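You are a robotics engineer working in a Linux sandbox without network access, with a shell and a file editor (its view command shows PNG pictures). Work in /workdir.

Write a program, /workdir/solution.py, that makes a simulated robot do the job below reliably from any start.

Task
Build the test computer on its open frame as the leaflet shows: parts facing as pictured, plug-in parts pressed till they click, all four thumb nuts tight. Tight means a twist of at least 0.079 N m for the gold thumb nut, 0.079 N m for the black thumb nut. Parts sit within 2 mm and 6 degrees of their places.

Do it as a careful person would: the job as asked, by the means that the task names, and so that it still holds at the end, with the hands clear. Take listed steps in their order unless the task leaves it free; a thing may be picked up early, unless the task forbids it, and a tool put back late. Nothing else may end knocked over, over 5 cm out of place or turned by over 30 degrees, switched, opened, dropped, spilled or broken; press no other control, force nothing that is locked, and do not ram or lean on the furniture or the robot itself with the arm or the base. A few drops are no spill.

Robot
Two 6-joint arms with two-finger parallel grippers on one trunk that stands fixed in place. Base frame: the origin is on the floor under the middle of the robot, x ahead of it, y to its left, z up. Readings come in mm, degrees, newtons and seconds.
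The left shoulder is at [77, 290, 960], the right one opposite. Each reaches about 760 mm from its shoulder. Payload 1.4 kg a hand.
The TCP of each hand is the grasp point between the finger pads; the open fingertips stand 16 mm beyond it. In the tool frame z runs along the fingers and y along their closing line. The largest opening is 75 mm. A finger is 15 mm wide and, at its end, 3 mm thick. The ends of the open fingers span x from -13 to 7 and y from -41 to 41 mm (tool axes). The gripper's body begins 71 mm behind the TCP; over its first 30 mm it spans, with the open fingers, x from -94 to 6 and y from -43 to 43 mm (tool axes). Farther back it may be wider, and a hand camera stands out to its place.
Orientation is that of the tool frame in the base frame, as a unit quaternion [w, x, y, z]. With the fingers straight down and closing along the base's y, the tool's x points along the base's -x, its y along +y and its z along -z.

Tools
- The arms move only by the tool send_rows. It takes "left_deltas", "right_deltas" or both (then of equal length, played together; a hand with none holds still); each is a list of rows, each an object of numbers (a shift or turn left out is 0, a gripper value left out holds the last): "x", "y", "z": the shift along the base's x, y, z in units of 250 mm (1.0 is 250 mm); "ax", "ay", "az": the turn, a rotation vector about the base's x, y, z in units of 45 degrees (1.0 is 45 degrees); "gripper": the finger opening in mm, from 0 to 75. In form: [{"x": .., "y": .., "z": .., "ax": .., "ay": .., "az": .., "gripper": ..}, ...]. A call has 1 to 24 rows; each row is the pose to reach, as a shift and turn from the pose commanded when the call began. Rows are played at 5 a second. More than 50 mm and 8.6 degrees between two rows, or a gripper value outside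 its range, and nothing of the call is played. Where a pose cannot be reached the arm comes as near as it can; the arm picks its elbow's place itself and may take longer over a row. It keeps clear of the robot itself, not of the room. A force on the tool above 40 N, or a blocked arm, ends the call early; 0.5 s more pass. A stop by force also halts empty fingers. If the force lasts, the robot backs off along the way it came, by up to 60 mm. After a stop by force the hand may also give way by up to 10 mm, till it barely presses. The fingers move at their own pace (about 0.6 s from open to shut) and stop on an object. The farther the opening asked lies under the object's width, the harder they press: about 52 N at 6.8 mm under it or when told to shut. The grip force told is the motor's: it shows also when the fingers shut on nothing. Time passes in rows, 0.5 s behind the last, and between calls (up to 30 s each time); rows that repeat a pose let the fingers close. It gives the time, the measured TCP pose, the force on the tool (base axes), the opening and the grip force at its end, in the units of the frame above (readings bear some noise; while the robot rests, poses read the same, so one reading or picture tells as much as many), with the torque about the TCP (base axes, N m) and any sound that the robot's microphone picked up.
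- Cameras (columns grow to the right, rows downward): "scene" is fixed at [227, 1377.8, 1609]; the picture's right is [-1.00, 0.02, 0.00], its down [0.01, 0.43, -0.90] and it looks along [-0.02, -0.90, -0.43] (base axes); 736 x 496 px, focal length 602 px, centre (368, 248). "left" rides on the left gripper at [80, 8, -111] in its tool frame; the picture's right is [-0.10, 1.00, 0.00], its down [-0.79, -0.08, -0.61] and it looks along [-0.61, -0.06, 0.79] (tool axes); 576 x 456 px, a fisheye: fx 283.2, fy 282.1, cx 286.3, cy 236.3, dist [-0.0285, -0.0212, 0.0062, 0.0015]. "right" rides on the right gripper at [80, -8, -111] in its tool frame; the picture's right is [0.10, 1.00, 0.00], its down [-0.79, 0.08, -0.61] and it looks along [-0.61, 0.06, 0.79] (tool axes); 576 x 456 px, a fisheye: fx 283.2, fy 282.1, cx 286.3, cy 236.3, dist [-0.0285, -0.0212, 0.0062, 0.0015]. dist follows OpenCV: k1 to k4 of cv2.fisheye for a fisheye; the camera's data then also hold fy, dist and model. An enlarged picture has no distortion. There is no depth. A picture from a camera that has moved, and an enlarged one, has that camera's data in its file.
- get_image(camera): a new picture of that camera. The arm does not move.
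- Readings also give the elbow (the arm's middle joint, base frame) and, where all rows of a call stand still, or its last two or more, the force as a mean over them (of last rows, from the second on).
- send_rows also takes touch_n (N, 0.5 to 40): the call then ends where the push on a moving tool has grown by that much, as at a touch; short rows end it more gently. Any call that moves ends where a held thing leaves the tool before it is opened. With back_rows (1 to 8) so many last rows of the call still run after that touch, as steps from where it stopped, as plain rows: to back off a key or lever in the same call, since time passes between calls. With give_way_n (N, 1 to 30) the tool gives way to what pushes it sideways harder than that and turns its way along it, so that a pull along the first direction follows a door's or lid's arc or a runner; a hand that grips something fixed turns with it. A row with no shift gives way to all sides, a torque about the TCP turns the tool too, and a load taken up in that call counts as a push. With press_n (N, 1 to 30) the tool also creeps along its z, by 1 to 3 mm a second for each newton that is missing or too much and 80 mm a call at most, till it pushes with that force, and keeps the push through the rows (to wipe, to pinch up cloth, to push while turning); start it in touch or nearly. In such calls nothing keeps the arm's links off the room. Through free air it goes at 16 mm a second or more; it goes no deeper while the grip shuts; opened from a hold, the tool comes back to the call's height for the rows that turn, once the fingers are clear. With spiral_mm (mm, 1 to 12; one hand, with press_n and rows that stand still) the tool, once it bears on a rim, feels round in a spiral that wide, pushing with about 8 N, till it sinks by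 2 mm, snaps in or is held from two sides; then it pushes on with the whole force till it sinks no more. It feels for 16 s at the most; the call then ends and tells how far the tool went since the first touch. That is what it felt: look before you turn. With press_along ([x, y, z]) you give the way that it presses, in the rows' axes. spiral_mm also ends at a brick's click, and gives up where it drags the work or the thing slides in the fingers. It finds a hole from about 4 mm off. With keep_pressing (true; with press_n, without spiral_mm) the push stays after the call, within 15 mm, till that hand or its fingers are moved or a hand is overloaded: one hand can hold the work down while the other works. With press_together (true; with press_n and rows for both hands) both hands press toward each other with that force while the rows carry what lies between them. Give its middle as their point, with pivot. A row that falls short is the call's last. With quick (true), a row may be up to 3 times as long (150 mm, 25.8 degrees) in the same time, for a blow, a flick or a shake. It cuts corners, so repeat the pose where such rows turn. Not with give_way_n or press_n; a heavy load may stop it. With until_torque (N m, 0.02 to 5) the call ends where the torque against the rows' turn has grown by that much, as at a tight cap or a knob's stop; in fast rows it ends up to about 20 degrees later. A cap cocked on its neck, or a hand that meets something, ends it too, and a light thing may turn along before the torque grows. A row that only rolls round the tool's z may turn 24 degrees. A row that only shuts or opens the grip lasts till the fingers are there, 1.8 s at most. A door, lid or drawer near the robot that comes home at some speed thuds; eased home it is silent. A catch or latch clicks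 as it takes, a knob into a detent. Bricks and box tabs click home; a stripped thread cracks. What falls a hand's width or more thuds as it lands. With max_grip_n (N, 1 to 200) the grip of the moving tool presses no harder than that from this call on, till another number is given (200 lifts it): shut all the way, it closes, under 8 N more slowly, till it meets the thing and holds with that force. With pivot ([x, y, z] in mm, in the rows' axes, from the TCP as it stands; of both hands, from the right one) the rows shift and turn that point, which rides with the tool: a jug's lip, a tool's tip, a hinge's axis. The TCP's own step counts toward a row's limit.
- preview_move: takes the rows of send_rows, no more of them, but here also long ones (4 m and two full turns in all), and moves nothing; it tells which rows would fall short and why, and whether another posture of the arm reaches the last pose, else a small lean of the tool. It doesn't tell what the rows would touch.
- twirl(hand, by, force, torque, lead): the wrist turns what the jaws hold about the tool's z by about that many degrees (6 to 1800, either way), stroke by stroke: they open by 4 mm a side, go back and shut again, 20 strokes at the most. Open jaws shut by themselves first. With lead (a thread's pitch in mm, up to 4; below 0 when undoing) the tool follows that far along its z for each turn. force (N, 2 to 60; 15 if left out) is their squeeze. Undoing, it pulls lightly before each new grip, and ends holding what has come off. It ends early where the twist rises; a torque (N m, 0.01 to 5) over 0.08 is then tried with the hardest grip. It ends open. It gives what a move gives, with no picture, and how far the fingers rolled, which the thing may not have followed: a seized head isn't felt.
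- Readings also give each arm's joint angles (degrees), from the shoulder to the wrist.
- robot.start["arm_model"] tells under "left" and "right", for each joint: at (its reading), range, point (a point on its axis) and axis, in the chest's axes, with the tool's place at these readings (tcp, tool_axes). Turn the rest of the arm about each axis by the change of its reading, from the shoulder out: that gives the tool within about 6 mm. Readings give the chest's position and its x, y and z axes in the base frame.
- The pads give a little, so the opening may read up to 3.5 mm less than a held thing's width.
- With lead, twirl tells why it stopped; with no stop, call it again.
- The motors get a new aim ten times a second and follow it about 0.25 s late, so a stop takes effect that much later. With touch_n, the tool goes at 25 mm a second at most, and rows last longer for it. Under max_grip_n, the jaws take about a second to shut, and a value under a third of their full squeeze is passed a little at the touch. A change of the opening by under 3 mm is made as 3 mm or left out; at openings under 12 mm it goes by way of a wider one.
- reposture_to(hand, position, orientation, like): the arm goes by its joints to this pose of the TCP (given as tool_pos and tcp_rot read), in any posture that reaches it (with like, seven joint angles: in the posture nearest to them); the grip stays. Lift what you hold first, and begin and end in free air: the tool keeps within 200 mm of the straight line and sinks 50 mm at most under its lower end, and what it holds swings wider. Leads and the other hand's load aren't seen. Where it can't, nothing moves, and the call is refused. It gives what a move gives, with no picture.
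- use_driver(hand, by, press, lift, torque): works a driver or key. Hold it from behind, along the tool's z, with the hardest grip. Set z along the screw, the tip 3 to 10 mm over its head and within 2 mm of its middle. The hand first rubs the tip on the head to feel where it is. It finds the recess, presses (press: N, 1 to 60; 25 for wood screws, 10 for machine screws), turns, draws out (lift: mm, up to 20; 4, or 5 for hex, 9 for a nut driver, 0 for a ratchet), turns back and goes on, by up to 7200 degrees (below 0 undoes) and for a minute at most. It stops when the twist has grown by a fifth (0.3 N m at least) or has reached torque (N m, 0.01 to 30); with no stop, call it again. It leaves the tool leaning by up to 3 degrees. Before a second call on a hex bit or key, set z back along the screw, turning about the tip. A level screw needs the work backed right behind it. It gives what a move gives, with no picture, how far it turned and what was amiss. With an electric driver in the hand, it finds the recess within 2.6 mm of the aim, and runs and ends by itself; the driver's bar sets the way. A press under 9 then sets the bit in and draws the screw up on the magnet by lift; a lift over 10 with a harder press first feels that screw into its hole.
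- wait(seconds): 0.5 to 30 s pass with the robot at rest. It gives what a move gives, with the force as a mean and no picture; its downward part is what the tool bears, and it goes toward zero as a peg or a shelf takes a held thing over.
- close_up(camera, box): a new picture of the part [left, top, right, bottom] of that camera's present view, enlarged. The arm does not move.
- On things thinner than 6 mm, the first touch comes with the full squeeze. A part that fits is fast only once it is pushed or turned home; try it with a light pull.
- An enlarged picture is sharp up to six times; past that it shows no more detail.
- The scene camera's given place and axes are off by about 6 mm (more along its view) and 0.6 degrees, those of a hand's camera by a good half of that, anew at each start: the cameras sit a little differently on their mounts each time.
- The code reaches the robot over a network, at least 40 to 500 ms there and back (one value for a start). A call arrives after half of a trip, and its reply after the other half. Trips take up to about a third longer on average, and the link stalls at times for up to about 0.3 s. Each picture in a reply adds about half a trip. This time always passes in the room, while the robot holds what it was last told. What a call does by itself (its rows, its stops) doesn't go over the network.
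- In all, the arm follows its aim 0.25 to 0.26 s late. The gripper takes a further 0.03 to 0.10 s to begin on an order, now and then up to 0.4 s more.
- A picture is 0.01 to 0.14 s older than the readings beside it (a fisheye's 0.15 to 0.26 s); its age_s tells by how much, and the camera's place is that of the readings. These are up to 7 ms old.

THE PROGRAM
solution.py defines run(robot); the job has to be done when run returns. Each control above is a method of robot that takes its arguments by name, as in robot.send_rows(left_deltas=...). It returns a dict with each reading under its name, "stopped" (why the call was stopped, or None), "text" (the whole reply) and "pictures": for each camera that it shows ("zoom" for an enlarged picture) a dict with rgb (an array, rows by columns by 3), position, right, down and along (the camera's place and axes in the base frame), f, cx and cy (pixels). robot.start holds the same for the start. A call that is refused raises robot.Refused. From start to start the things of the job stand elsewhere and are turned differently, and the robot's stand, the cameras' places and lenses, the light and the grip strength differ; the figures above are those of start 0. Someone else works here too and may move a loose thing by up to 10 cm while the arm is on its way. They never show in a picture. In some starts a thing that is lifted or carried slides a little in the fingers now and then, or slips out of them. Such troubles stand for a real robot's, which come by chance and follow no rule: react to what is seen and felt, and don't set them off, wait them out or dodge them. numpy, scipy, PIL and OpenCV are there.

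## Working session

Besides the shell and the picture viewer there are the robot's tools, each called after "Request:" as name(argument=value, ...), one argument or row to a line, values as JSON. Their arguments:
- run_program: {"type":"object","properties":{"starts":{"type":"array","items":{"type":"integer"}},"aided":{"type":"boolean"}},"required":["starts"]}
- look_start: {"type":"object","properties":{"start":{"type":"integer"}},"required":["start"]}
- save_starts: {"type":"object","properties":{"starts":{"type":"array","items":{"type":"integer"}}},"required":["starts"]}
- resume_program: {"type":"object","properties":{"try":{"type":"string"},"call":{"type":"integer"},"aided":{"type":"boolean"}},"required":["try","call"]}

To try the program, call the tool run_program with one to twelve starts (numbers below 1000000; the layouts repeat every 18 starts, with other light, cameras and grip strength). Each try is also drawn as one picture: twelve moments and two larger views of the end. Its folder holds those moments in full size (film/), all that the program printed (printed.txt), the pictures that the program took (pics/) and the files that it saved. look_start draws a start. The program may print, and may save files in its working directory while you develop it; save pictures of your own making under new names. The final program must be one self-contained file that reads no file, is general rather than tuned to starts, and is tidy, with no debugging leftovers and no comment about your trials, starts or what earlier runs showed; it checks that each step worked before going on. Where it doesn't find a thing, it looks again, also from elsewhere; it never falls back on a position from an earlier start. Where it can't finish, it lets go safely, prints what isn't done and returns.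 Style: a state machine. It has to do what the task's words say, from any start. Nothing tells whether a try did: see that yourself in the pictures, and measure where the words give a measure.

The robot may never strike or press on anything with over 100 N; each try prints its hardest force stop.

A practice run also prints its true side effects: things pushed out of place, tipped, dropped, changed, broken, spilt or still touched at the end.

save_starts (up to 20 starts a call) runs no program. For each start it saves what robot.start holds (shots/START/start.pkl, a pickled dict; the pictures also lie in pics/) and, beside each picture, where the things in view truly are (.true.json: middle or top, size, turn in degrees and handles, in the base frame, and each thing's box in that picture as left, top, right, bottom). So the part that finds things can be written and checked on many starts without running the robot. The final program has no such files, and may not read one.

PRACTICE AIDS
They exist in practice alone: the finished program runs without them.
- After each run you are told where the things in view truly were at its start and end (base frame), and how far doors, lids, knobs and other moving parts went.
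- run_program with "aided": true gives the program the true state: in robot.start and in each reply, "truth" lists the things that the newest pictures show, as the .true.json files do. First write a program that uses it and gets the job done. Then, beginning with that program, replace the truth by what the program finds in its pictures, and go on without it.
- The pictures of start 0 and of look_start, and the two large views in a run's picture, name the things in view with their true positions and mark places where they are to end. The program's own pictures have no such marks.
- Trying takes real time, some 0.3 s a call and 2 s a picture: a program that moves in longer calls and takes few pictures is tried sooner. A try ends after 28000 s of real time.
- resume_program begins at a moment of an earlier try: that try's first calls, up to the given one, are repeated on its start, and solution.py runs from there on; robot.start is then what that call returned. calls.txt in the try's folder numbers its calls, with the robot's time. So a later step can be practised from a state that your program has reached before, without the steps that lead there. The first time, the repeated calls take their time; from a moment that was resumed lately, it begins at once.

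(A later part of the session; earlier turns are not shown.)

```bash
cd /workdir && cat src/j_job.py src/d_parts.py src/f_arm.py
```

```text
# ------------------------------------------------------------------- the job

class Job:
    """The build as a state machine. Each state is a method that gives the name of the next one."""

    PATIENCE = 8

    def __init__(self, robot):
        self.robot, self.scene = robot, Scene(robot)
        self.skills = Skills(self.scene)
        self.planner, self.arms = self.skills.planner, self.scene.arms
        self.steps = seats(self.scene.computer)
        self.goal = self.thing = self.move = self.hand = self.berth = self.failed = None
        self.pulls, self.lookouts, self.coaxings, self.start_afresh = 8, -1, 0, False
        self.state, self.troubles, self.searches, self.shunned = "survey", 0, 0, []

    def advance(self):
        try:
            self.state = getattr(self, self.state)()
        except (Trouble, self.robot.Refused) as trouble:
            print(f"Trouble in '{self.state}': {trouble}")
            self.troubles, self.failed = self.troubles + 1, self.state
            self.state = None if self.state == "finish" else "recover" if self.troubles < self.PATIENCE else "finish"

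    def survey(self):
        for arm in self.arms:
            self.skills.park(arm)
        for arm, outlook in itertools.product(self.arms, OUTLOOKS):
            self.skills.look_from(arm, outlook, first=True)
        return "choose"

    def choose(self):
        """Takes up the next step of the leaflet, once the frame stands within easy reach."""
        if not self.steps:
            return "finish"
        self.goal = self.steps[0]
        if self.scene.computer.local is None or (self.searches < 3 and self.strays()):
            return "search"
        if self.lookouts < 2 * len(NOOKS) - 1 and len(self.scene.placed()) < len(self.scene.things):
            return "search"
        if self.start_afresh and any(arm.load for arm in self.arms):
            self.goal = Aside(None)
            return self.decide([])
        self.start_afresh = False
        if self.pulls:
            return "arrange"
        if self.goal.started:
            return "tighten"
        things = [thing for thing in self.scene.named(self.goal.name) if thing.local is not None]
        return self.decide(things) if things else "search"

    def strays(self):
        """Where things were last that have since gone missing."""
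        return [thing.last for thing in self.scene.things if thing.local is None and thing.last is not None]

    def decide(self, things):
        """Plans for the one of some things that is easiest to bring to the goal."""
        held = [arm.load for arm in self.arms if arm.load is not None]
        moves = [(self.planner.plan(thing, self.goal, self.shunned), thing) for thing in held or things]
        self.move, self.thing = min(moves, key=lambda entry: entry[0].cost if entry[0] else np.inf)
        trace("choose", self.thing.name, *((self.move.action, self.move.arm.side, self.move.cost, self.move.opening, (self.move.place @ self.move.grasp)[:3, 2], self.move.place[:3, 3]) if self.move else ()))
        return self.move.action if self.move else "coax"

    def arrange(self):
        """Clears the way for the frame and plans the next pull at it."""
        computer = self.scene.computer
        self.berth = self.planner.berth() if self.berth is None else self.berth
        lane = self.planner.lane(self.berth, 22.0)
        things = [thing for thing in self.scene.placed() if thing is not computer and self.scene.is_loose(thing)
                  and lane.distance(apply(thing.pose, thing.shape.corners)).min() <= (-22.0 if thing.shape.radius > 40 else 0.0)]
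        if gap(computer.pose, self.berth)[0] > 22.0 or any(arm.load for arm in self.arms):
            if things or any(arm.load for arm in self.arms):
                self.goal = Aside(Relief([(lane, pose()), *self.planner.reserved()]))
                return self.decide(things)
            self.move = self.planner.pull(self.berth)
            trace("pull", gap(computer.pose, self.berth), *((self.move.arm.side, self.move.shift, self.move.grasp[:3, 3]) if self.move else ()))
            if self.move is not None:
                self.pulls -= 1
                return "draw"
        self.pulls = 0
        return "choose"

    def draw(self):
        self.skills.draw(self.move)
        return "choose"

    def search(self):
        """Looks round for what is missing: first where a thing was last, then from another place each time."""
        self.searches += 1
        if self.searches > 44:
            raise Trouble(f"no {self.goal.name} is to be seen")
        if self.strays() and self.searches % 12 in (1, 2):
            self.skills.look_over(self.strays()[0], (0, 50, -50)[self.searches % 3])
        else:
            self.lookouts += 1
            rounds, k = divmod(self.lookouts // 2, len(NOOKS + OUTLOOKS))
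            (x, y, z), yaw, pitch = (NOOKS + OUTLOOKS)[k]
            self.skills.look_from(self.arms[self.lookouts % 2], ((x, y - 25 * (rounds % 3), z), yaw + 15 * (rounds % 3), pitch))
        return "choose"

    def coax(self):
        """Plans for a thing that no grasp fits."""
        self.coaxings += 1
        self.move = Coaxer(self.planner).plan(self.thing) if self.thing.hand is None and self.coaxings < 25 else None
        if self.move is None:
            raise Trouble(f"the {self.thing.name} cannot be got hold of")
        trace("coax", self.thing.name, self.move.action, self.move.arm.side, self.move.cost, self.move.opening, self.move.shift, self.move.place[:3, 3])
        return self.move.action

    def drag(self):
        self.skills.drag(self.move, self.thing)
        return "choose"

    def tip_up(self):
        self.skills.tip_up(self.move, self.thing)
        return "choose"

    def pick(self):
        self.skills.pick(self.move, self.thing)
        return "choose"

    def put_down(self):
        self.skills.put_down(self.move)
        return "choose"

    def hand_over(self):
        self.skills.hand_over(self.move, self.thing)
        return "choose"

    def deliver(self):
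        if isinstance(self.goal, Aside):
            return "put_down"
        self.goal.local, self.hand = inverse(self.scene.computer.pose) @ self.move.place, self.move.arm
        if self.goal.screwed:
            self.skills.fasten(self.move, self.goal)
            return "tighten"
        self.goal.presses = 0
        self.skills.fit(self.move, self.goal)
        return "check"

    def tighten(self):
        self.hand = self.skills.tighten(self.thing, self.goal)
        return "check"

    def check(self):
        """A part is done when it is seen in its place and, if it is to, has clicked or got tight."""
        seat = self.goal
        across, height = self.skills.inspect(self.hand, self.thing, seat)
        in_socket = across < 3.0 and height < seat.rim + 1.0
        if seat.plugged and in_socket and (not seat.fast and seat.presses < 3 or height > 2.2 and seat.presses < 1):
            return "press"
        if not seat.fast and (across > 2.0 or height > 2.0):
            if across == np.inf:
                self.thing.forget()
            raise Trouble(f"the {self.thing.name} does not sit right")
        if seat.plugged and not seat.fast:
            print(f"Not sure: the {seat.name} is down in its socket, but no click was heard")
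        self.skills.join(self.thing, seat)
        self.steps.pop(0)
        self.troubles, self.searches, self.coaxings, self.shunned = 0, 0, 0, []
        return "choose"

    def press(self):
        self.hand = self.skills.press(self.thing, self.goal)
        self.goal.presses += 1
        return "check"

    def recover(self):
        """Gets the hands clear and has the next try go another way."""
        if self.move is not None and self.failed in ("pick", "hand_over", "draw"):
            self.shunned.append((self.move.arm, self.move.grasp))
        for arm in self.arms:
            self.skills.get_clear(arm)
        self.start_afresh = self.troubles % 2 == 0
        return "choose"

    def finish(self):
        for step in self.steps:
            print(f"Not done: the {step.name}")
        for arm in self.arms:
            self.skills.park(arm)


def run(robot):
    job = Job(robot)
    while job.state is not None:
        job.advance()


# --------------------------------------------------------------------- kinds

class Pinch:
    """Two opposite faces for the fingers: their middle, the direction across them and their measures."""

    def __init__(self, middle, across, width, length, height, bites=(7.0, 13.0, 22.0), up=UP):
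        self.middle, self.across, self.width = np.array(middle, float), np.array(across, float), width
        self.face = np.array([np.cross(up, across), up], float)
        self.size, self.bites = np.array([length, height], float), bites


class Kind:
    """A sort of thing: its shape, its telling colour, its weight in newtons and how often it repeats round z."""

    def __init__(self, shape, mark, weight, pinches=(), repeats=1, centre=None, rests=None):
        self.shape, self.mark, self.weight = shape, np.array(mark, float), weight
        self.pinches, self.repeats = pinches, repeats
        self.centre = shape.middle if centre is None else np.array(centre, float)
        self.rests = rests or self.find_rests()
        marked = [solid for solid in shape.solids if np.abs(solid.colour - self.mark).max() < 25]
        areas = np.array([ConvexHull(solid.corners).area for solid in marked])
        self.mark_at = marked[areas.argmax()].corners.mean(0) if areas.max() > 0.4 * areas.sum() else shape.middle
        self.patch = min(areas.sum() / 4, 1.5 * shape.radius ** 2)

    def skin(self):
        """Points on its outside, for checking that it is carried clear."""
        hull = ConvexHull(self.shape.corners)
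        sides = self.shape.corners[np.vstack([hull.simplices[:, :2], hull.simplices[:, 1:], hull.simplices[:, ::2]])]
        points = np.vstack([self.shape.corners[hull.vertices], points_along(sides, 6.0)[0]])
        return points[spaced(points, range(len(points)), 9.0, 400)]

    def stands(self):
        """The poses in which it may be left. A small thing may also be left leaning, to fall onto its foot."""
        turns = [pose(axes=rz(360 * k / self.repeats)) for k in range(self.repeats * (self.repeats <= 4))]
        stands = [rest @ each for rest in self.rests for each in ([pose()] if rest[2, 2] > 0.99 else turns) if rest[2, 2] > -0.9]
        leaning = [pose(axes=turn(21.0 * rz(angle)[:, 0])) for angle in range(0, 360, 90) if self.shape.radius < 20]
        return stands, [raised(frame, -apply(frame, self.shape.corners)[:, 2].min()) for frame in leaning]

    def find_rests(self):
        """The poses in which it lies firmly on a level top, upright ones first."""
        hull = ConvexHull(self.shape.corners)
        rests, seen = [], []
        for plane in sorted(hull.equations, key=lambda plane: plane[2]):
            down = plane[:3]
            key = np.r_[down[2], math.hypot(*down[:2]) * np.exp(1j * self.repeats * math.atan2(down[1], down[0]))]
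            if any(np.abs(key - other).max() < 0.1 for other in seen):
                continue
            hinge = np.cross(down, -UP) if abs(down[2]) < 0.9999 else np.array([1.0, 0.0, 0.0])
            rest = pose(axes=turn(unit(hinge) * math.degrees(math.acos(np.clip(-down[2], -1, 1)))))
            centre, corners = apply(rest, self.centre), apply(rest, self.shape.corners)
            floor = corners[:, 2].min()
            foot = cv2.convexHull(corners[corners[:, 2] < floor + 0.1, :2].astype(np.float32))
            if cv2.pointPolygonTest(foot, tuple(centre[:2]), True) > 0.09 * (centre[2] - floor):
                seen.append(key)
                rests.append(shifted(rest, (-centre[0], -centre[1], -floor)))
        return rests


ALONG_X, ALONG_Y = (1, 0, 0), (0, 1, 0)


def square_pinches(width, zs):
    return [Pinch((0, 0, sum(zs) / 2), across, width, width, zs[1] - zs[0]) for across in (ALONG_X, ALONG_Y)]


def nut_kind(colour):
    pinches = [Pinch((0, 0, 6.8), rz(angle)[:, 0], 13.5, 13.5, 13.5, (7.0, 10.0)) for angle in range(0, 180, 15)]
    return Kind(nut_model(colour), colour, 0.1, pinches, 16)


def catalogue():
    spacers = [Pinch((x, y, PLATE_TOP + 5), rz(angle)[:, 0], 8.5, 9, 10, (7.5,)) for x, y in STUDS for angle in (0, 60, 120)]
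    cooler = [Pinch((0, 0, 70.6), ALONG_X, 35.8, 79.8, 70.3), Pinch((0, 0, 6.5), ALONG_Y, 37, 37, 13),
              *(Pinch((x, side * 41.8, 39), ALONG_Y, 3, 26, 14, (10.0, 12.0)) for x in (-28, -30, -32) for side in (1, -1))]
    ears = [Pinch((0, side * 45, 3.5), ALONG_X, 18, 12, 7, (6.0, 8.0)) for side in (1, -1)]
    return {
        "frame": Kind(frame_model(), (60, 61, 61), 24.0, spacers),
        "mainboard": Kind(board_model(), GREEN, 3.4, [Pinch((-53.5, 0, 3.5), ALONG_X, 27.3, 50, 7, (6.0,))], centre=(15, 0, 5)),
        "gold nut": nut_kind(GOLD),
        "black nut": nut_kind(BLACK),
        "processor": Kind(processor_model(), SILVER, 0.3, [Pinch((0, 0, 2.3), ALONG_X, 40, 26, 4.7, (4.2,))]),
        "contact frame": Kind(contact_frame_model(), RED, 0.3, [Pinch((0, 0, 3.5), ALONG_X, 54, 50, 7, (6.0, 8.0)), *ears], 2),
        "heat sink": Kind(heat_sink_model(), (34, 57, 96), 0.1, square_pinches(20, (0, 17.9)), 4, (0, 0, 7)),
        "power module": Kind(power_model(), (175, 148, 50), 0.3, [Pinch((-8, 0.2, 24), ALONG_Y, 8.1, 30, 25),
                                                                  Pinch((0, 0, 5.5), ALONG_X, 50, 8, 11, (6.5,))]),
        "memory": Kind(memory_model(), (94, 72, 140), 0.3, [Pinch((0, 0, 20), ALONG_X, 7, 129, 24),
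                                                            Pinch((0, 0, 16.4), UP, 32.8, 50, 6.8, (5.8,), ALONG_X)]),
        "cooler": Kind(cooler_model(), COPPER, 2.5, cooler, centre=(-3, 0, 52)),
        "fan": Kind(fan_model(), (46, 48, 48), 0.8, [Pinch((0, 0, 0), ALONG_X, 25, 80, 80)],
                    rests=[pose((0, 0, 40)), *(pose((0, 0, 12.5), ry(angle)) for angle in (90, -90))]),
        "button": Kind(button_model(), BLACK, 0.1, square_pinches(16, (0.8, 17.1)), 4),
        "drive": Kind(drive_model(), (70, 126, 130), 0.6, [Pinch((0, 0, 50), ALONG_Y, 7, 70, 100),
                                                           Pinch((0, 0, 40), ALONG_X, 70, 7, 50, (6.0,))]),
        "card": Kind(card_model(), (128, 60, 62), 1.5, [Pinch((-11, 7.5, 41), ALONG_Y, 16.7, 109, 50),
                                                        Pinch((-11, 8.3, 41.1), UP, 49.8, 50, 15, (11.0,), ALONG_Y),
                                                        Pinch((0, 0, 34), UP, 68, 50, 3.4, (6.2,), ALONG_Y)]),
    }


# ---------------------------------------------------------------------- arms

class Trouble(Exception):
    """A step did not go as it should."""


class Arm:
    """One arm. Poses given to it are true ones: it allows for calibration, friction, load and soft joints."""

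    STIFFNESS = np.array([80.0, 80.0, 80.0, 10.0, 10.0, 10.0]) * 1000 * np.pi / 180
    LAG = np.array([0.25, 0.75, 0.6, 0.55, 0.45, 0.33])
    RUN_UP = np.array([0.35, 0.8, 0.8, 0.8, 0.7, 0.7])

    def __init__(self, robot, side, belief):
        self.robot, self.side, self.chain = robot, side, Chain(side)
        self.posture, self.clicks = Posture(np.zeros(6), np.zeros(6)), 0
        self.note(robot.start)
        self.aim = self.posture.q.copy()
        self.lens = View(robot.start["pictures"][side])
        self.calibration = Calibration(self.chain, inverse(self.chain.tool(self.aim)) @ self.lens.read, belief)
        self.leads = np.array([-self.LAG, self.LAG])
        self.resting = self.chain.joints(pose((350, 430 * self.chain.mirror, 1000), hand_axes(10 * self.chain.mirror, 8)))
        self.goal, self.load, self.gain, self.oriented, self.watching = self.aim.copy(), None, np.ones(3), False, False

    @property
    def tool(self):
        return self.calibration.tool(self.posture)

    @property
    def eye(self):
        return self.calibration.eye(self.posture)

    def note(self, reply):
        w, x, y, z = reply[self.side + "_tcp_rot"]
        self.posture.q = self.chain.joints(pose(reply[self.side + "_tool_pos"], Rotation.from_quat((x, y, z, w)).as_matrix()))
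        self.opening, self.force = reply[self.side + "_gripper_width"], np.array(reply[self.side + "_ft_force"])
        self.moment = np.array(reply[self.side + "_moment"])
        self.reply, self.heard = reply, " ".join(line for line in reply["text"].splitlines() if line.startswith("heard"))
        self.clicks += "click" in self.heard or "snap" in self.heard

    def picture(self, box=None):
        if box is None:
            picture = self.robot.get_image(camera=self.side)["pictures"][self.side]
        else:
            picture = self.robot.close_up(camera=self.side, box=[float(edge) for edge in box])["pictures"]["zoom"]
        view = View(picture, gain=self.gain)
        self.posture.q = self.chain.joints(view.read @ inverse(self.calibration.mount))
        self.calibration.wander(1.0)
        view.eye = self.eye
        return view

    def yielding(self, q, force, point):
        """Degrees that the joints give way to a force at a point in the tool frame."""
        points, hinges, tool = self.chain.links(q)
        return (np.cross(apply(tool, point) - points, force) * hinges).sum(1) / self.STIFFNESS

    def command(self, q, way):
        """The joint command under which the arm stops at q when it comes from a given side."""
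        aim = q + self.leads.mean(0) + way * (self.leads[1] - self.leads[0]) / 2
        if self.load is not None:
            aim = aim + self.yielding(q, UP * self.load.kind.weight, apply(self.load.local, self.load.kind.centre))
        return aim

    def play(self, aims, opening=None, **options):
        """Sends joint commands as rows."""
        aims = [np.clip(aim, np.maximum(JOINT_LOW, (-180, -180, 16, -180, -180, -180)) + 0.1, JOINT_HIGH - 0.1) for aim in aims]
        while aims:
            part, aims, start = aims[:24], aims[24:], self.chain.tool(self.aim)
            steps = [np.r_[(tool[:3, 3] - start[:3, 3]) / 250, turn_of(tool[:3, :3] @ start[:3, :3].T) / 45]
                     for tool in map(self.chain.tool, part)]
            rows = [dict(zip(("x", "y", "z", "ax", "ay", "az"), map(float, step))) for step in steps]
            if opening is not None:
                rows[0]["gripper"] = opening
            self.note(self.robot.send_rows(**{self.side + "_deltas": rows}, **options))
            self.calibration.wander(np.abs(part[-1] - self.aim).max())
            for aim in part:
                self.posture.trend = np.clip(self.posture.trend + (aim - self.aim) / self.LAG, -1, 1)
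                self.aim = aim
            if self.reply["stopped"] or "out of reach" in self.reply["text"]:
                reason = self.reply["stopped"] or "out of reach"
                self.relax()
                raise Trouble(f"the {self.side} arm was stopped: {reason}")

    def relax(self):
        """Makes the present pose the commanded one."""
        self.aim, self.goal = self.posture.q.copy(), self.posture.q.copy()
        tool = self.chain.tool(self.aim)
        x, y, z, w = Rotation.from_matrix(tool[:3, :3]).as_quat()
        self.note(self.robot.reposture_to(hand=self.side, position=tool[:3, 3].tolist(), orientation=[w, x, y, z]))

    def timed(self, aims, speed):
        """Rows along a string of commands that start and end gently. speed: millimetres a row at the most."""
        aims = np.array([self.aim, *aims])
        shares = np.linspace(0, 1, 9)[1:, None]
        fine = np.vstack([aims[:1], *(a + shares * (b - a) for a, b in zip(aims, aims[1:]))])
        tools = [self.chain.tool(q) for q in fine]
        steps = [gap(a, b) for a, b in zip(tools, tools[1:])]
        clock = np.cumsum([0.0] + [max(far / speed, wide / min(7.5, speed / 3)) + 1e-9 for far, wide in steps])
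        count = math.ceil(clock[-1]) + 2
        pace = np.minimum(np.minimum(np.arange(1, count + 1), np.arange(count, 0, -1)), 3.0)
        pace = np.full(count, 1.0) if count < 5 else pace
        while clock[-1] * pace.max() / pace.sum() > 1.0:
            pace = np.insert(pace, len(pace) // 2, pace.max())
        moments = np.cumsum(pace) / pace.sum() * clock[-1]
        rows = np.stack([np.interp(moments, clock, joint) for joint in fine.T], 1)
        return [*rows, rows[-1]]

    def commands(self, path):
        """Commands for a string of joint positions, each leading in the direction in which the joint moves."""
        aims, way, last = [], self.posture.trend, self.goal
        for q in path:
            way = np.clip(way + (q - last) / 0.1, -1, 1)
            aims.append(self.command(q, way))
            last = q
        return aims

    def follow(self, path, speed=40.0):
        self.play(self.timed(self.commands(path), speed))
        self.goal = path[-1]

    def line(self, start, end):
        """Joint positions along the straight way between two poses."""
        count = math.ceil(max(gap(start, end)) / 8) + 1
        path = [self.calibration.exact(blend(start, end, share)) for share in np.linspace(0, 1, count + 1)[1:]]
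        return [within_range(q) for q in path]

    def slide(self, tool, speed=12.0):
        self.follow(self.line(self.tool, tool), speed)

    def approach(self, tool, back):
        """Comes to a pose from a little way back, with every joint running up from a known side."""
        start = within_range(self.calibration.exact(shifted(tool, back)))
        step = self.calibration.exact(tool) - start
        way = np.where(np.abs(step) > 0.15, np.sign(step), (1, 1, 1, 1, 1, self.chain.mirror))
        q = self.calibration.exact(tool, way)
        behind = q - way * np.maximum(np.abs(step), self.RUN_UP)
        first, second, last = self.command(behind, -way), self.command(behind, way), self.command(q, way)
        count = max(4, math.ceil(norm(back) / 6))
        rows = self.timed([first], 15.0) + [second + (last - second) * share for share in np.linspace(0, 1, count + 1)]
        self.play([*rows, last])
        self.goal = q
        if (self.tool - tool)[:3, 3] @ unit(back) < 2.5:
            self.learn_leads(q, (way > 0).astype(int))

    def learn_leads(self, q, side):
        effect = self.chain.jacobian(q) * np.repeat((1.0, 2.5), 3)[:, None]
        miss = np.clip(np.linalg.solve(effect.T @ effect + 0.8 * np.eye(6), effect.T @ effect @ (q - self.posture.q)), -1, 1)
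        self.leads[side, np.arange(6)] += 0.5 * miss
        self.leads[1 - side, np.arange(6)] += 0.2 * miss
        self.leads = np.clip(self.leads, [-2.4 * self.LAG, 0 * self.LAG], [0 * self.LAG, 2.4 * self.LAG])

    def strength(self, q, point):
        """The hardest downward push at a point in the tool frame that the soft joints allow."""
        far, wide = gap(self.chain.tool(q), self.chain.tool(q + self.yielding(q, -20.0 * UP, point)))
        return 20.0 * min(112.0 / far, 18.5 / wide)

    def push(self, tool, force, point, rows=5):
        """Aims at a pose and leans toward it with a force that acts at a point in the tool frame."""
        q = self.calibration.exact(tool)
        aim = self.command(q, np.zeros(6)) + self.yielding(q, force, point)
        far, wide = gap(self.chain.tool(self.aim), self.chain.tool(aim))
        rows = max(rows, math.ceil(max(far / 30, wide / 5)))
        self.play([self.aim + (aim - self.aim) * share for share in (*np.linspace(0, 1, rows + 1)[1:], 1.0)])
        self.goal = self.posture.q.copy()

    def haul(self, path, force, point):
        """Moves along joint positions against a force."""
        forces = np.broadcast_to(force, (len(path), 3))
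        aims = [aim + self.yielding(q, load, point) for aim, q, load in zip(self.commands(path), path, forces)]
        self.play(self.timed(aims, 6.0))
        self.goal = self.posture.q.copy()

    def stir(self, tool, radius, force, point):
        """Presses down at a pose while going round it in ever smaller circles."""
        angles = np.radians(np.arange(0, 22 * 50, 50))
        ways = np.c_[np.cos(angles), np.sin(angles), 0 * angles]
        sizes = np.linspace(1.0, 0.25, len(ways))
        path = [self.calibration.exact(shifted(tool, radius * size * way)) for size, way in zip(sizes, ways)]
        forces = [force * (0.25 * size * np.cross(UP, way) - UP) for size, way in zip(sizes, ways)]
        aims = [aim + self.yielding(q, load, point) for aim, q, load in zip(self.commands(path), path, forces)]
        q = self.calibration.exact(tool)
        self.play([*aims, *[self.command(q, np.zeros(6)) + self.yielding(q, -force * UP, point)] * 2])
        self.goal = self.posture.q.copy()

    def spin(self, tool, angle, step, force=np.zeros(3), middle=None, opening=None):
        """Turns the hand from a pose about a vertical axis, by so many degrees a row, after setting the fingers."""
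        count, middle = math.ceil(abs(angle) / step), tool[:3, 3] if middle is None else middle
        shares = np.r_[0.5, np.arange(1.5, count + 1), count + 1] / (count + 1)
        path = [self.calibration.exact(turned_about(tool, middle, rz(angle * share))) for share in shares]
        aims = [aim + self.yielding(q, force, np.zeros(3)) for aim, q in zip(self.commands(path), path)]
        self.play([self.aim] * (opening is not None) + [*aims, aims[-1]], opening, quick=step > 7)
        self.goal = path[-1]

    def grip(self, opening):
        self.note(self.robot.send_rows(**{self.side + "_deltas": [{"gripper": float(np.clip(opening, 0, 75))}] * 2}))


def within_range(q):
    return np.clip(q, np.maximum(JOINT_LOW, (-180, -180, 18, -180, -180, -180)), JOINT_HIGH)
```

```bash
cd /workdir && cat src/g_sight.py src/h_slide.py
```

```text
# --------------------------------------------------------------------- scene

def in_holder(name, height=5.0, axes=None):
    return pose(np.add(RACK_AT, (*HOLDERS[name][:2], height)), axes)


STORED = [("mainboard", pose((0, 0, 21.6)), (1.5, 1.5, 0.3, 0.3, 0.3, 1.0)),
          ("processor", pose((-150, 60, 16)), (4, 4, 0.3, 0.5, 0.5, 7)),
          ("contact frame", pose((-150, -35, 16)), (8, 5, 1.5, 1, 8, 3)),
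          ("memory", in_holder("near memory", 4, ry(3.4)), (0.5, 0.5, 0.5, 0.4, 3, 0.4)),
          ("memory", in_holder("far memory", 4, ry(-3.4)), (0.5, 0.5, 0.5, 0.4, 3, 0.4)),
          ("power module", in_holder("power", 4), (0.5, 0.5, 0.5, 2, 0.5, 0.7)),
          ("drive", in_holder("drive", 4), (0.5, 1.0, 0.5, 2, 0.5, 0.7)),
          ("card", in_holder("card", 4), (0.5, 1.0, 0.5, 3, 0.5, 0.5)),
          ("cooler", in_holder("cooler", 4), (1, 1, 0.5, 1, 1, 1)),
          ("fan", in_holder("fan", 44), (1, 1, 0.5, 1, 2, 1))]
LANDMARKS = (("mainboard",), ("memory", "power module", "drive", "card"))
LOOSE = ["frame", "heat sink", "gold nut", "gold nut", "button", "black nut", "black nut"]
STILL, STANDING = np.zeros((6, 6)), variances((0.1, 0.1, 0.02, 0.02, 0.02, 0.05))
SETTLED, NUDGED = variances((0.8, 0.8, 0.1, 0.2, 0.2, 1.5)), variances((6.0, 6.0, 0.2, 0.1, 0.1, 4.0))
SLIDING, SLIPPED = variances((0.15, 0.05, 0.15, 0.08, 0.3, 0.08)), variances((5.0, 0.7, 5.0, 2.0, 14.0, 2.0))
UNSURE, TOPPLED = variances((1.5, 0.1, 1.5, 0.3, 1.5, 0.3)), variances((3.0, 3.0, 3.0, 6.0, 6.0, 5.0))
LYING, TILTED = np.array([1.0, 1.0, 0.3, 0.5, 0.5, 1.0]), np.array([1.0, 1.0, 4.0, 8.0, 8.0, 1.0])


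def across_sight(view, point):
    return np.linalg.svd((point - view.eye[:3, 3])[None])[2][1:]


class Scene:
    """The bench and all that is on it, kept up to date from the hands' pictures."""

    def __init__(self, robot):
        self.belief = Belief()
        self.arms = [Arm(robot, side, self.belief) for side in ("left", "right")]
        common = np.zeros((6, len(self.belief.covariance)))
        for arm in self.arms:
            common[:, arm.calibration.slot][:, Calibration.STAND] = lever(pose((500, 0, BENCH_TOP)), arm.chain.base).T
        self.belief.covariance += common.T @ variances((40, 40, 8, 0.7, 0.7, 2.5)) @ common
        self.kinds = catalogue()
        self.mat = mat_model()
        self.bench = Thing("bench", Kind(joined([(self.mat, pose()), *trays()]), MAT, 0.0), self.belief)
        stocks = [[(self.kinds[name].shape, stored) for name, stored, _ in STORED if name in names] for names in LANDMARKS]
        self.landmarks = [Thing("tray", Kind(joined([tray, *stock]), TRAY, 0.0), self.belief) for tray, stock in zip(trays(), stocks)]
        self.fingers = Thing("fingers", Kind(hand_shape(75.0), FINGER, 0.0), self.belief)
        self.things = [Thing(name, self.kinds[name], self.belief) for name in [entry[0] for entry in STORED] + LOOSE]
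        self.computer = self.named("frame")[0]

    def named(self, name):
        return [thing for thing in self.things if thing.name == name]

    def placed(self):
        return [thing for thing in self.things if thing.local is not None]

    def is_loose(self, thing):
        """Whether a thing is out of the places in the trays."""
        return not any(name == thing.name and norm((self.bench.pose @ stored - thing.pose)[:3, 3]) < 25 for name, stored, _ in STORED)

    def scenery(self, *without):
        """Shapes and poses of all that a camera may see."""
        hands = [(hand_shape(round(arm.opening, 1)), arm.tool) for arm in self.arms if self.fingers not in without]
        if any(thing in self.landmarks for thing in without):
            return [(self.mat, self.bench.pose), *hands]
        return [(thing.shape, thing.pose) for thing in [self.bench, *self.placed()]
                if thing.local is not None and thing not in without] + hands

    # ---- measuring

    def match(self, arm, view, thing, change=STILL):
        """Fits a thing to a picture, as widely as the doubt about it and a change since the last look ask."""
        view.eye = arm.eye
        middle, radius = thing.middle, min(thing.shape.radius, 150.0)
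        own = thing.rows(middle)[:, thing.slot]
        rows = thing.rows(middle) - arm.calibration.eye_rows(arm.posture, middle)
        sight = middle - view.eye[:3, 3]
        noise = variances([0.08] * 3 + [math.degrees(0.08 / radius)] * 3) + own @ change @ own.T
        noise[:3, :3] += np.outer(sight, sight) * (0.14 / radius + 1.0 / radius ** 2) ** 2
        match = Match([view], thing.shape, thing.pose, self.belief.doubt(rows) + noise, self.scenery(thing)).solve()
        match.rows, match.change, match.colours = rows, change, match.colouring()
        match.quality = math.sqrt(match.support * match.colours) * (match.count >= 8)
        match.good = match.quality >= np.interp(match.doubt, (1.0, 4.0), (0.3, 0.42)) and match.surprise < 7.0
        return match

    def adopt(self, thing, match):
        self.belief.loosen(thing, match.change)
        self.belief.learn(match.rows, match.prior, match.twist, match.covariance)

    def measure(self, arm, view, thing, change=STILL, upset=None, least=0.0):
        """Measures a thing that may have moved a little or, if that fits clearly better, a good deal."""
        match = self.match(arm, view, thing, change)
        if upset is not None and (match.quality < 0.62 or match.surprise > 4.0):
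            wide = self.match(arm, view, thing, upset)
            match = wide if wide.good and (wide.quality > match.quality + 0.06 or not match.good) else match
        good = match.good and match.quality >= least
        trace("measure", thing.name + "*" * (match.change is upset), match, good, view, self)
        if good and not (thing.hand is arm and thing.seen and match.moved < 0.1):
            self.adopt(thing, match)
            view.eye, thing.seen = arm.eye, True
        return good

    def exposure(self, view, thing, frame=None):
        """The share of a thing that is in a picture and not hidden."""
        points = apply(thing.pose if frame is None else frame, thing.shape.edges.mean(1)[::len(thing.shape.edges) // 60 + 1])
        reach = np.linalg.norm(points - view.eye[:3, 3], axis=1)
        depth = cast(self.scenery(thing), view.eye[:3, 3], unit(points - view.eye[:3, 3]))[0]
        return np.mean(view.shows(view.project(points)) & (depth > reach - 5))

    def zoom(self, arm, points, margin=10.0):
        """An enlarged picture of some points and their surroundings."""
        lens = arm.lens
        lens.eye = arm.eye
        pixels = lens.project(np.asarray(points))
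        low, high = pixels.min(0), pixels.max(0)
        least = max(48.0 * (lens.rays((low + high) / 2) @ lens.eye[:3, 2]) ** 2, 16.0)
        half = min(max((high - low).max() / 2 + margin / lens.grain(np.mean(points, axis=0)), least), 200.0)
        middle = np.clip((low + high) / 2, half + 1, lens.size - half - 1)
        return self.picture(arm, [*(middle - half), *(middle + half)])

    def picture(self, arm, box=None):
        """A new picture, with its exposure and tint set by what is known to be in it."""
        view = arm.picture(box)
        if arm.oriented:
            pixels = np.stack(np.meshgrid(*(np.linspace(4, size - 5, 24) for size in view.size)), -1).reshape(-1, 2)
            _, colour, normal, _ = cast(self.scenery(), view.eye[:3, 3], view.rays(pixels))
            expected, seen = shaded(colour, normal), sample(view.blurred(1.5), pixels)
            good = ~np.isnan(expected[:, 0]) & (likeness(seen, expected) > 0.25) & view.shows(pixels)
            if good.sum() > 40:
                view.rgb, view.blurs = view.rgb * np.float32(np.median((expected[good] + 5) / (seen[good] + 5), axis=0)), {}
        return view

    def look_at(self, arm, thing, change=STILL, upset=None, least=0.0):
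        """Measures a thing in an enlarged picture."""
        doubt = self.belief.doubt(thing.rows(thing.middle) - arm.calibration.eye_rows(arm.posture, thing.middle)) + change
        margin = (8.0 if upset is None else 14.0) + min(1.5 * math.sqrt(np.trace(doubt[:3, :3])), 30.0)
        return self.measure(arm, self.zoom(arm, apply(thing.pose, thing.shape.corners), margin), thing, change, upset, least)

    # ---- getting to know the cameras and the bench

    def calibrate(self, arm):
        """Learns from the fingers how the camera sits, and from the mat how it tints."""
        view = arm.picture()
        pixels = np.stack(np.meshgrid(*(np.arange(0, size, 4) for size in view.size)), -1).reshape(-1, 2)
        colours = sample(view.rgb, pixels[view.rays(pixels)[:, 2] < -0.5])
        mat = colours[likeness(colours, np.array(MAT, float)) > 0.5]
        if len(mat) > 200:
            arm.gain = arm.gain * MAT / np.median(mat, axis=0)
        self.fingers.shape = hand_shape(round(arm.opening, 1))
        self.fingers.put(pose(), STILL, arm)
        tips = [(x, y * (arm.opening / 2 + 10), z) for x, z in ((7, TIP), (-30, -20)) for y in (-1, 1)]
        return self.measure(arm, self.zoom(arm, apply(arm.tool, tips)), self.fingers)

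    def orient(self, arm):
        """Finds the trays in an arm's first pictures, with the help of the parts stored on them."""
        view = arm.picture()
        if self.bench.local is None:
            arm.oriented = any(self.try_bench(arm, view, pixel) for pixel in self.spots(view, self.kinds["mainboard"], None))
            for thing, (_, stored, spread) in zip(self.things, STORED if arm.oriented else ()):
                thing.put(self.bench.pose @ stored, variances(spread))
            return
        for tray in sorted(self.landmarks, key=lambda tray: view.grain(tray.middle)):
            view.eye = arm.eye
            if self.exposure(view, tray) > 0.75 and view.grain(tray.middle) < 1.7:
                arm.oriented |= self.look_at(arm, tray, least=0.55)

    def try_bench(self, arm, view, pixel):
        """Takes a green patch for the mainboard on its tray, and sees whether that fits."""
        stored, before = STORED[0][1], self.belief.covariance.copy()
        point = view.on_level(pixel, BENCH_TOP + stored[2, 3])
        for thing in (self.bench, *self.landmarks):
            thing.put(pose(point - stored[:3, 3]), STILL)
        self.belief.tie(across_sight(view, point) @ arm.calibration.eye_rows(arm.posture, point)[:3], np.eye(2) * 20.0 ** 2)
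        if not self.look_at(arm, self.landmarks[0], least=0.58):
            self.bench.local, self.belief.covariance = None, before
            return False
        offset = arm.calibration.values[:3] * (1, 1, 0)
        for thing in (self.bench, *self.landmarks):
            thing.local = shifted(thing.local, -offset)
        for each in self.arms:
            each.calibration.values[:3] -= offset
        return True

    # ---- finding things

    def ground(self, view):
        """For a grid of pixels: the colours expected, and where nothing new can be made out."""
        grid = np.stack(np.meshgrid(*(np.arange(0, size, 2) for size in view.size)), -1)
        x, y, _ = np.moveaxis(apply(inverse(self.bench.pose), view.on_level(grid, BENCH_TOP + 20)), -1, 0)
        inside = (x > BENCH_X[0] - 60) & (x < 330) & (y > BENCH_Y[0]) & (y < BENCH_Y[1] + 30) & view.shows(grid)
        expected = np.full((*inside.shape, 3), np.nan)
        _, colour, normal, _ = cast(self.scenery(), view.eye[:3, 3], view.rays(grid[inside]))
        expected[inside] = shaded(colour, normal)
        return expected

    def spots(self, view, kind, expected):
        """Pixels where a patch of the kind's colour shows that nothing known accounts for."""
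        seen = view.blurred(0.7)[::2, ::2]
        like = likeness(seen, kind.mark)
        if expected is not None and kind.shape.radius < 20:
            like = np.maximum(like, likeness(seen, 0.75 * kind.mark + 0.25 * expected))
        mask = like > 0.4
        if expected is not None:
            known = np.isnan(expected[..., 0]) | (likeness(np.nan_to_num(expected), kind.mark) > 0.4)
            mask &= (like > likeness(seen, expected)) & ~known
        size = 1 + 2 * (kind.shape.radius > 40)
        mask = cv2.morphologyEx(mask.astype(np.uint8), cv2.MORPH_OPEN, np.ones((2, 2) if size == 1 else (size, size)))
        mask = cv2.morphologyEx(mask, cv2.MORPH_CLOSE, np.ones((size, size)))
        _, _, stats, centres = cv2.connectedComponentsWithStats(mask)
        found = []
        for cells, pixel in zip(stats[1:, cv2.CC_STAT_AREA], 2 * centres[1:]):
            area = cells * (2 * view.grain(view.on_level(pixel, BENCH_TOP + 10))) ** 2
            if 0.1 * kind.patch < area < 6 * kind.shape.radius ** 2 and view.rays(pixel)[2] < -0.25:
                found.append((abs(math.log(area / kind.patch)), pixel))
        return [pixel for _, pixel in sorted(found, key=lambda entry: entry[0])[:4]]

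    def support(self, point):
        """Height of what lies under a point."""
        fixed = [(thing.shape, thing.pose) for thing in (self.bench, self.computer) if thing.local is not None]
        offsets = np.array([(0, 0, 0), (4, 0, 0), (-4, 0, 0), (0, 4, 0), (0, -4, 0)])
        drops = [cast(fixed, np.r_[point[:2], BENCH_TOP + 300] + offset, -UP[None])[0][0] for offset in offsets]
        return BENCH_TOP + 300 - min(np.median(drops), 300.0)

    def guesses(self, view, thing, ray):
        """Rated resting poses that put the thing's coloured patch on a ray, best first."""
        kind, origin, others = thing.kind, view.eye[:3, 3], self.scenery(thing)
        random = np.random.default_rng(0)
        jitter = random.normal(size=(48, 6)) * (*[0.1 * kind.shape.radius + 0.5] * 2, 0, 0, 0, 8)
        rated = []
        for rank, rest in enumerate(kind.rests):
            height = apply(rest, kind.mark_at)[2]
            floor = self.support(origin + ray * (BENCH_TOP + height - origin[2]) / ray[2])
            point = origin + ray * (floor + height - origin[2]) / ray[2]
            for yaw in range(0, 360 // kind.repeats if abs(rest[2, 2]) > 0.99 else 360, 30):
                frame = pose(axes=rz(yaw)) @ rest
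                frame = shifted(frame, point - apply(frame, kind.mark_at))
                frames = twisted(frame, apply(frame, kind.shape.middle), jitter)
                scores = Pattern(view, kind.shape, frame, others).rate(frames)
                rated.append((scores.max() * (1.0 if rank == 0 else 0.96), frames[scores.argmax()]))
        return sorted(rated, key=lambda entry: -entry[0])

    def try_pose(self, arm, view, thing, frame, spread):
        """Fits a thing from a guess that was read off this picture. Gives the fit and the belief that goes with it."""
        before = self.belief.covariance.copy()
        thing.put(frame, variances(spread * (80, 80, 1, 1, 1, 10)))
        rows = thing.rows(thing.middle) - arm.calibration.eye_rows(arm.posture, thing.middle)
        self.belief.tie(across_sight(view, thing.middle) @ rows[:3], np.eye(2) * (0.06 * thing.shape.radius + 0.6) ** 2)
        match = self.match(arm, view, thing)
        match.belief, self.belief.covariance, thing.local = self.belief.covariance, before, None
        return match

    def identify(self, arm, view, thing, pixel):
        """Looks whether a coloured patch is the thing, and how it lies."""
        ray = view.rays(pixel)
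        guesses = self.guesses(view, thing, ray)
        if guesses[0][0] < 0.25:
            return False
        if thing.shape.radius < 90 * view.grain(guesses[0][1][:3, 3]):
            view = self.zoom(arm, apply(guesses[0][1], thing.shape.corners), 0.5 * thing.shape.radius)
            guesses = self.guesses(view, thing, ray)
            if guesses[0][0] < 0.35:
                return False
        spread = TILTED if 30 < thing.shape.radius < 120 else LYING
        best = max((self.try_pose(arm, view, thing, frame, spread) for _, frame in guesses[:5]),
                   key=lambda match: match.quality + 0.03 * (lean(match.frame) < 30))
        good = best.quality >= (0.56 if thing.shape.radius < 20 else 0.52) and self.exposure(view, thing, best.frame) > 0.65
        trace("identify", thing.name, best, good, view, self)
        if good:
            self.belief.covariance, thing.local, thing.hand, thing.seen = best.belief, best.guess, None, True
            self.adopt(thing, best)
        return good

    def plainly_shown(self, view, thing):
        return view.grain(thing.middle) < 0.25 + 0.1 * min(thing.shape.radius, 14.0) and self.exposure(view, thing) > 0.7

    def looks_right(self, view, thing):
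        """Whether the colours in a wide picture are much as the thing should make them."""
        jitter = np.random.default_rng(0).normal(size=(60, 6)) * (2.5, 2.5, 0.5, 0, 0, 1)
        pattern = Pattern(view, thing.shape, thing.pose, self.scenery(thing))
        return pattern.rate(twisted(thing.pose, thing.middle, jitter)).max() > 0.42

    def scan(self, arm):
        """Takes a wide picture, checks what is known against it and looks in it for what is missing."""
        view = self.picture(arm)
        things = sorted(self.things, key=lambda thing: -thing.shape.radius)
        for thing in things:
            if thing.local is not None and thing.hand is None and self.plainly_shown(view, thing):
                if not (thing.seen and self.looks_right(view, thing)):
                    if not self.look_at(arm, thing, SETTLED if thing.seen else STILL, NUDGED if thing.seen else None, 0.38):
                        thing.forget()
                    view.eye = arm.eye
        expected = None
        for thing in things:
            if thing.local is None:
                expected = self.ground(view) if expected is None else expected
                if any(self.identify(arm, view, thing, pixel) for pixel in self.spots(view, thing.kind, expected)):
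                    expected, view.eye = None, arm.eye


# ------------------------------------------------- things that no grasp fits

class Chart:
    """The cheapest ways along which a thing can slide from where it lies."""

    STEP = 5

    def __init__(self, thing, relief, arms):
        hull = ConvexHull((apply(thing.pose, thing.shape.corners) - thing.middle)[:, :2])
        inner, outer = -hull.equations[:, 2].max(), np.linalg.norm(hull.points, axis=1).max()
        floor = max(relief.heights(thing.middle[:2] + 0.8 * hull.points[hull.vertices]).min() - BENCH_TOP, 0.0)
        tall, low, edge = (relief.spaces(*limits)[::self.STEP, ::self.STEP]
                           for limits in ((-np.inf, floor + 6.0), (-np.inf, floor + 2.0), (-1.0, np.inf)))
        self.points = np.moveaxis(np.indices(tall.shape), 0, -1) * self.STEP + Relief.CORNER
        reach = np.min([np.linalg.norm(self.points - arm.chain.base[:2], axis=-1) for arm in arms], axis=0)
        danger = sum(weight * np.maximum(need - space, 0) for weight, need, space in (
            (0.6, outer + 6, tall), (6.0, inner + 2, tall), (0.2, outer + 4, low), (3.0, inner + 2, low),
            (0.5, 45, edge), (8.0, 18, edge), (0.03, reach, 520)))
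        index, links = np.arange(tall.size).reshape(tall.shape), []
        for step in itertools.product(range(-2, 3), repeat=2):
            if math.gcd(*step) == 1:
                here, there = index[2:-2, 2:-2].ravel(), np.roll(index, step, (0, 1))[2:-2, 2:-2].ravel()
                worse = np.maximum(danger.flat[there] - danger.flat[here], 0)
                links.append((self.STEP * norm(step) * (1 + 0.05 * danger.flat[there]) + 4.0 * worse, here, there))
        weights, *ends = map(np.concatenate, zip(*links))
        graph = coo_matrix((weights, ends), (tall.size,) * 2)
        self.costs, self.before = dijkstra(graph, indices=self.cell(thing.middle), return_predecessors=True)

    def cell(self, point):
        cells = np.rint((point[..., :2] - Relief.CORNER) / self.STEP).astype(int)
        return np.ravel_multi_index(tuple(np.moveaxis(cells, -1, 0)), self.points.shape[:2], mode="clip")

    def legs(self, goal):
        """Ends of straight first legs of the way to a point."""
        cells = [self.cell(goal)]
        while self.before[cells[-1]] >= 0:
            cells.append(self.before[cells[-1]])
        way = np.vstack([self.points.reshape(-1, 2)[cells[:0:-1]], goal[:2]])
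        straight = [k for k in range(1, len(way)) if norm(way[k] - way[0]) < 130
                    and np.abs((way[:k] - way[0]) @ unit(way[k] - way[0])[::-1].dot(np.diag((1, -1)))).max() < 5.0]
        return [way[k] for k in sorted({math.ceil(share * max(straight, default=0)) for share in (1.0, 0.6, 0.3)})]


def tipping_path(flip):
    """Tool poses and forces that roll the flat fan up over a tray's edge, which is the y axis, with x into the tray."""
    contact, tools, forces = np.array([-80.0, 0.0, 11.0]), [], []
    for angle in range(0, 91, 10):
        axes = hand_axes(180, np.interp(angle, (0, 90), (-20, 0))) @ rz(flip)
        tools.append(pose(ry(angle) @ contact - axes @ rz(-flip) @ (2.8 if flip else 6.6, 0, TIP), axes))
        forces.append(-6.0 * unit(ry(angle) @ contact))
    return np.array(tools), np.array(forces)


class Coaxer:
    """Plans to slide a thing under the fingertips until it can be grasped, or, for the flat fan, tipped up."""

    def __init__(self, planner):
        self.planner, self.scene, self.arms = planner, planner.scene, planner.arms

    def plan(self, thing):
        if not self.scene.is_loose(thing):
            return None
        relief = self.planner.relief(thing)
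        chart = Chart(thing, relief, self.arms)
        if (thing.pose @ grasps_of(thing.kind).frames)[:, 2, 2].min() < -0.4:
            goal = self.handy_place(thing, relief, chart)
            return None if goal is None else self.stroke(thing, relief, chart, goal, 0.0)
        tipping = self.tipping(thing, relief, chart)
        if tipping is None:
            return None
        goal = apply(tipping.place, (-48, 0, 0))
        askew = wrap(heading(tipping.place) - math.degrees(math.atan2(thing.pose[1, 1], thing.pose[0, 1])), 90)
        depth, along, _ = apply(inverse(tipping.place), thing.middle)
        if -64 < depth < -36 and abs(along) < 9 and abs(askew) < 16:
            return tipping
        return self.stroke(thing, relief, chart, goal, askew)

    def handy_place(self, thing, relief, chart):
        """The point nearest along the chart where the thing is easy to grasp."""
        points, grasps = chart.points[::3, ::3].reshape(-1, 2), grasps_of(thing.kind)
        points = points[np.argsort(chart.costs[chart.cell(points)])][6:1500]
        for part in np.array_split(points, 30):
            places = np.array([shifted(thing.pose, np.r_[point - thing.middle[:2], 0]) for point in part])
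            costs = (self.planner.standing_costs(grasps, places, relief)[0] + grasps.costs).min((1, 2))
            if costs.min() < 8.0:
                return part[np.argmin(costs + chart.costs[chart.cell(part)] / 25)]

    def tipping(self, thing, relief, chart):
        """The move that tips the flat fan up at the best place along the trays' edges."""
        walls = []
        for tray, frame in trays():
            corners = apply(self.scene.bench.pose @ frame, tray.solids[0].corners[4:])
            for first, last in zip(corners, np.roll(corners, -1, 0)):
                along = unit(last - first)
                axes = np.c_[np.cross(UP, along), -along, UP]
                walls += [pose(first + along * length, axes) for length in np.arange(25, norm(last - first) - 25, 4)]
        walls = np.array(walls)
        lying, standing, near = (relief.heights(placed(walls, sheet(oblong(xs, (-half, half), 0), 2.0))).max(1) - BENCH_TOP
                                 for xs, half in (((-92, -3), 44), ((2, 17), 44), ((2, 25), 54)))
        middles = placed(walls, np.array([[-48.0, 0, 0]]))[:, 0]
        aside = np.abs(np.einsum("ki,ki->k", thing.middle - middles, walls[:, :3, 1]))
        extra = chart.costs[chart.cell(middles)] / 40 + 3.0 * (near > 5) + np.minimum(aside, 12) / 8
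        good = (lying < 1) & (standing < 5) & (relief.heights(middles) > BENCH_TOP - 1)
        walls, extra, moves = walls[good], extra[good], []
        for flip, opening in ((0, 40.0), (90, 0.0), (-90, 0.0)):
            tools = tipping_path(flip)[0][::3]
            path = Grasps([shifted(tools[0], (-25, 0, 0)), *tools], [opening] * 5, np.zeros(5))
            costs = self.planner.standing_costs(path, walls, relief)[0].max(2) + extra[:, None] + abs(flip) / 30
            if np.isfinite(costs).any():
                k, side = np.unravel_index(costs.argmin(), costs.shape)
                moves.append(Move("tip_up", self.arms[side], flip, 0.0, walls[k], opening, costs.min()))
        return min(moves, key=lambda move: move.cost, default=None)

    def touches(self, thing, way):
        """Ways to set the fingertips on a thing's top, in its own frame."""
        offsets = [-5.0 * way] if thing.shape.radius < 20 else [0 * way, *(26.0 * rz(angle)[:, 0] for angle in range(0, 360, 45))]
        tips, touches = oblong((-5.9, 6.6), (-2.8, 2.8), TIP), []
        hands = [(hand_axes(yaw, pitch) @ rz(roll), roll) for yaw, pitch, roll in itertools.product(
            range(-90, 91, 15), (0, 15, 30, 45, 55, 64), (0, 60, -60, 90, -90, 115, -115))]
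        for offset in offsets:
            above = thing.middle + offset + 150.0 * UP
            drop = cast([(thing.shape, thing.pose)], above, -UP[None])[0][0]
            for axes, roll in hands if np.isfinite(drop) else ():
                point, heights = above - drop * UP, tips @ axes[2]
                frame = inverse(thing.pose) @ pose(point - axes @ tips[heights < heights.min() + 0.3].mean(0), axes)
                paired = thing.name == "fan" and not offset.any() and not roll
                touches.append((frame, 54.0 * paired, 0.02 * norm(offset) + 0.05 * abs(np.cross(offset, way)[2])))
        return Grasps(*zip(*touches))

    def stroke(self, thing, relief, chart, goal, askew):
        """The best straight slide along the way to a goal, which with two fingertips also turns the thing."""
        whole, moves = self.planner.relief(), []
        for end in chart.legs(goal):
            shift = np.r_[end - thing.middle[:2], 0.0]
            touches = self.touches(thing, unit(shift))
            start = self.planner.standing_costs(touches, raised(thing.pose, 3.5)[None], whole)[0][0] + touches.costs
            for paired in (False, True):
                chosen = np.isfinite(start).any(0) & ((touches.widths > 0) == paired)
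                angle = paired * np.clip(askew, -15 - 0.5 * norm(shift), 15 + 0.5 * norm(shift))
                places = np.array([shifted(turned_about(thing.pose, thing.middle, rz(share * angle)), share * shift)
                                   for share in (0.25, 0.5, 0.75, 1.0)])
                some = touches.some(chosen)
                costs = start[:, chosen] + self.planner.standing_costs(some, places, relief)[0].max(0)
                if np.isfinite(costs).any():
                    side, k = np.unravel_index(costs.argmin(), costs.shape)
                    cost = costs.min() - 12.0 * math.log(norm(shift) + 5) - 0.2 * abs(angle) - paired
                    moves.append(Move("drag", self.arms[side], some.frames[k], 0.0, places[-1], some.widths[k], cost, shift))
        return min(moves, key=lambda move: move.cost, default=None)
```

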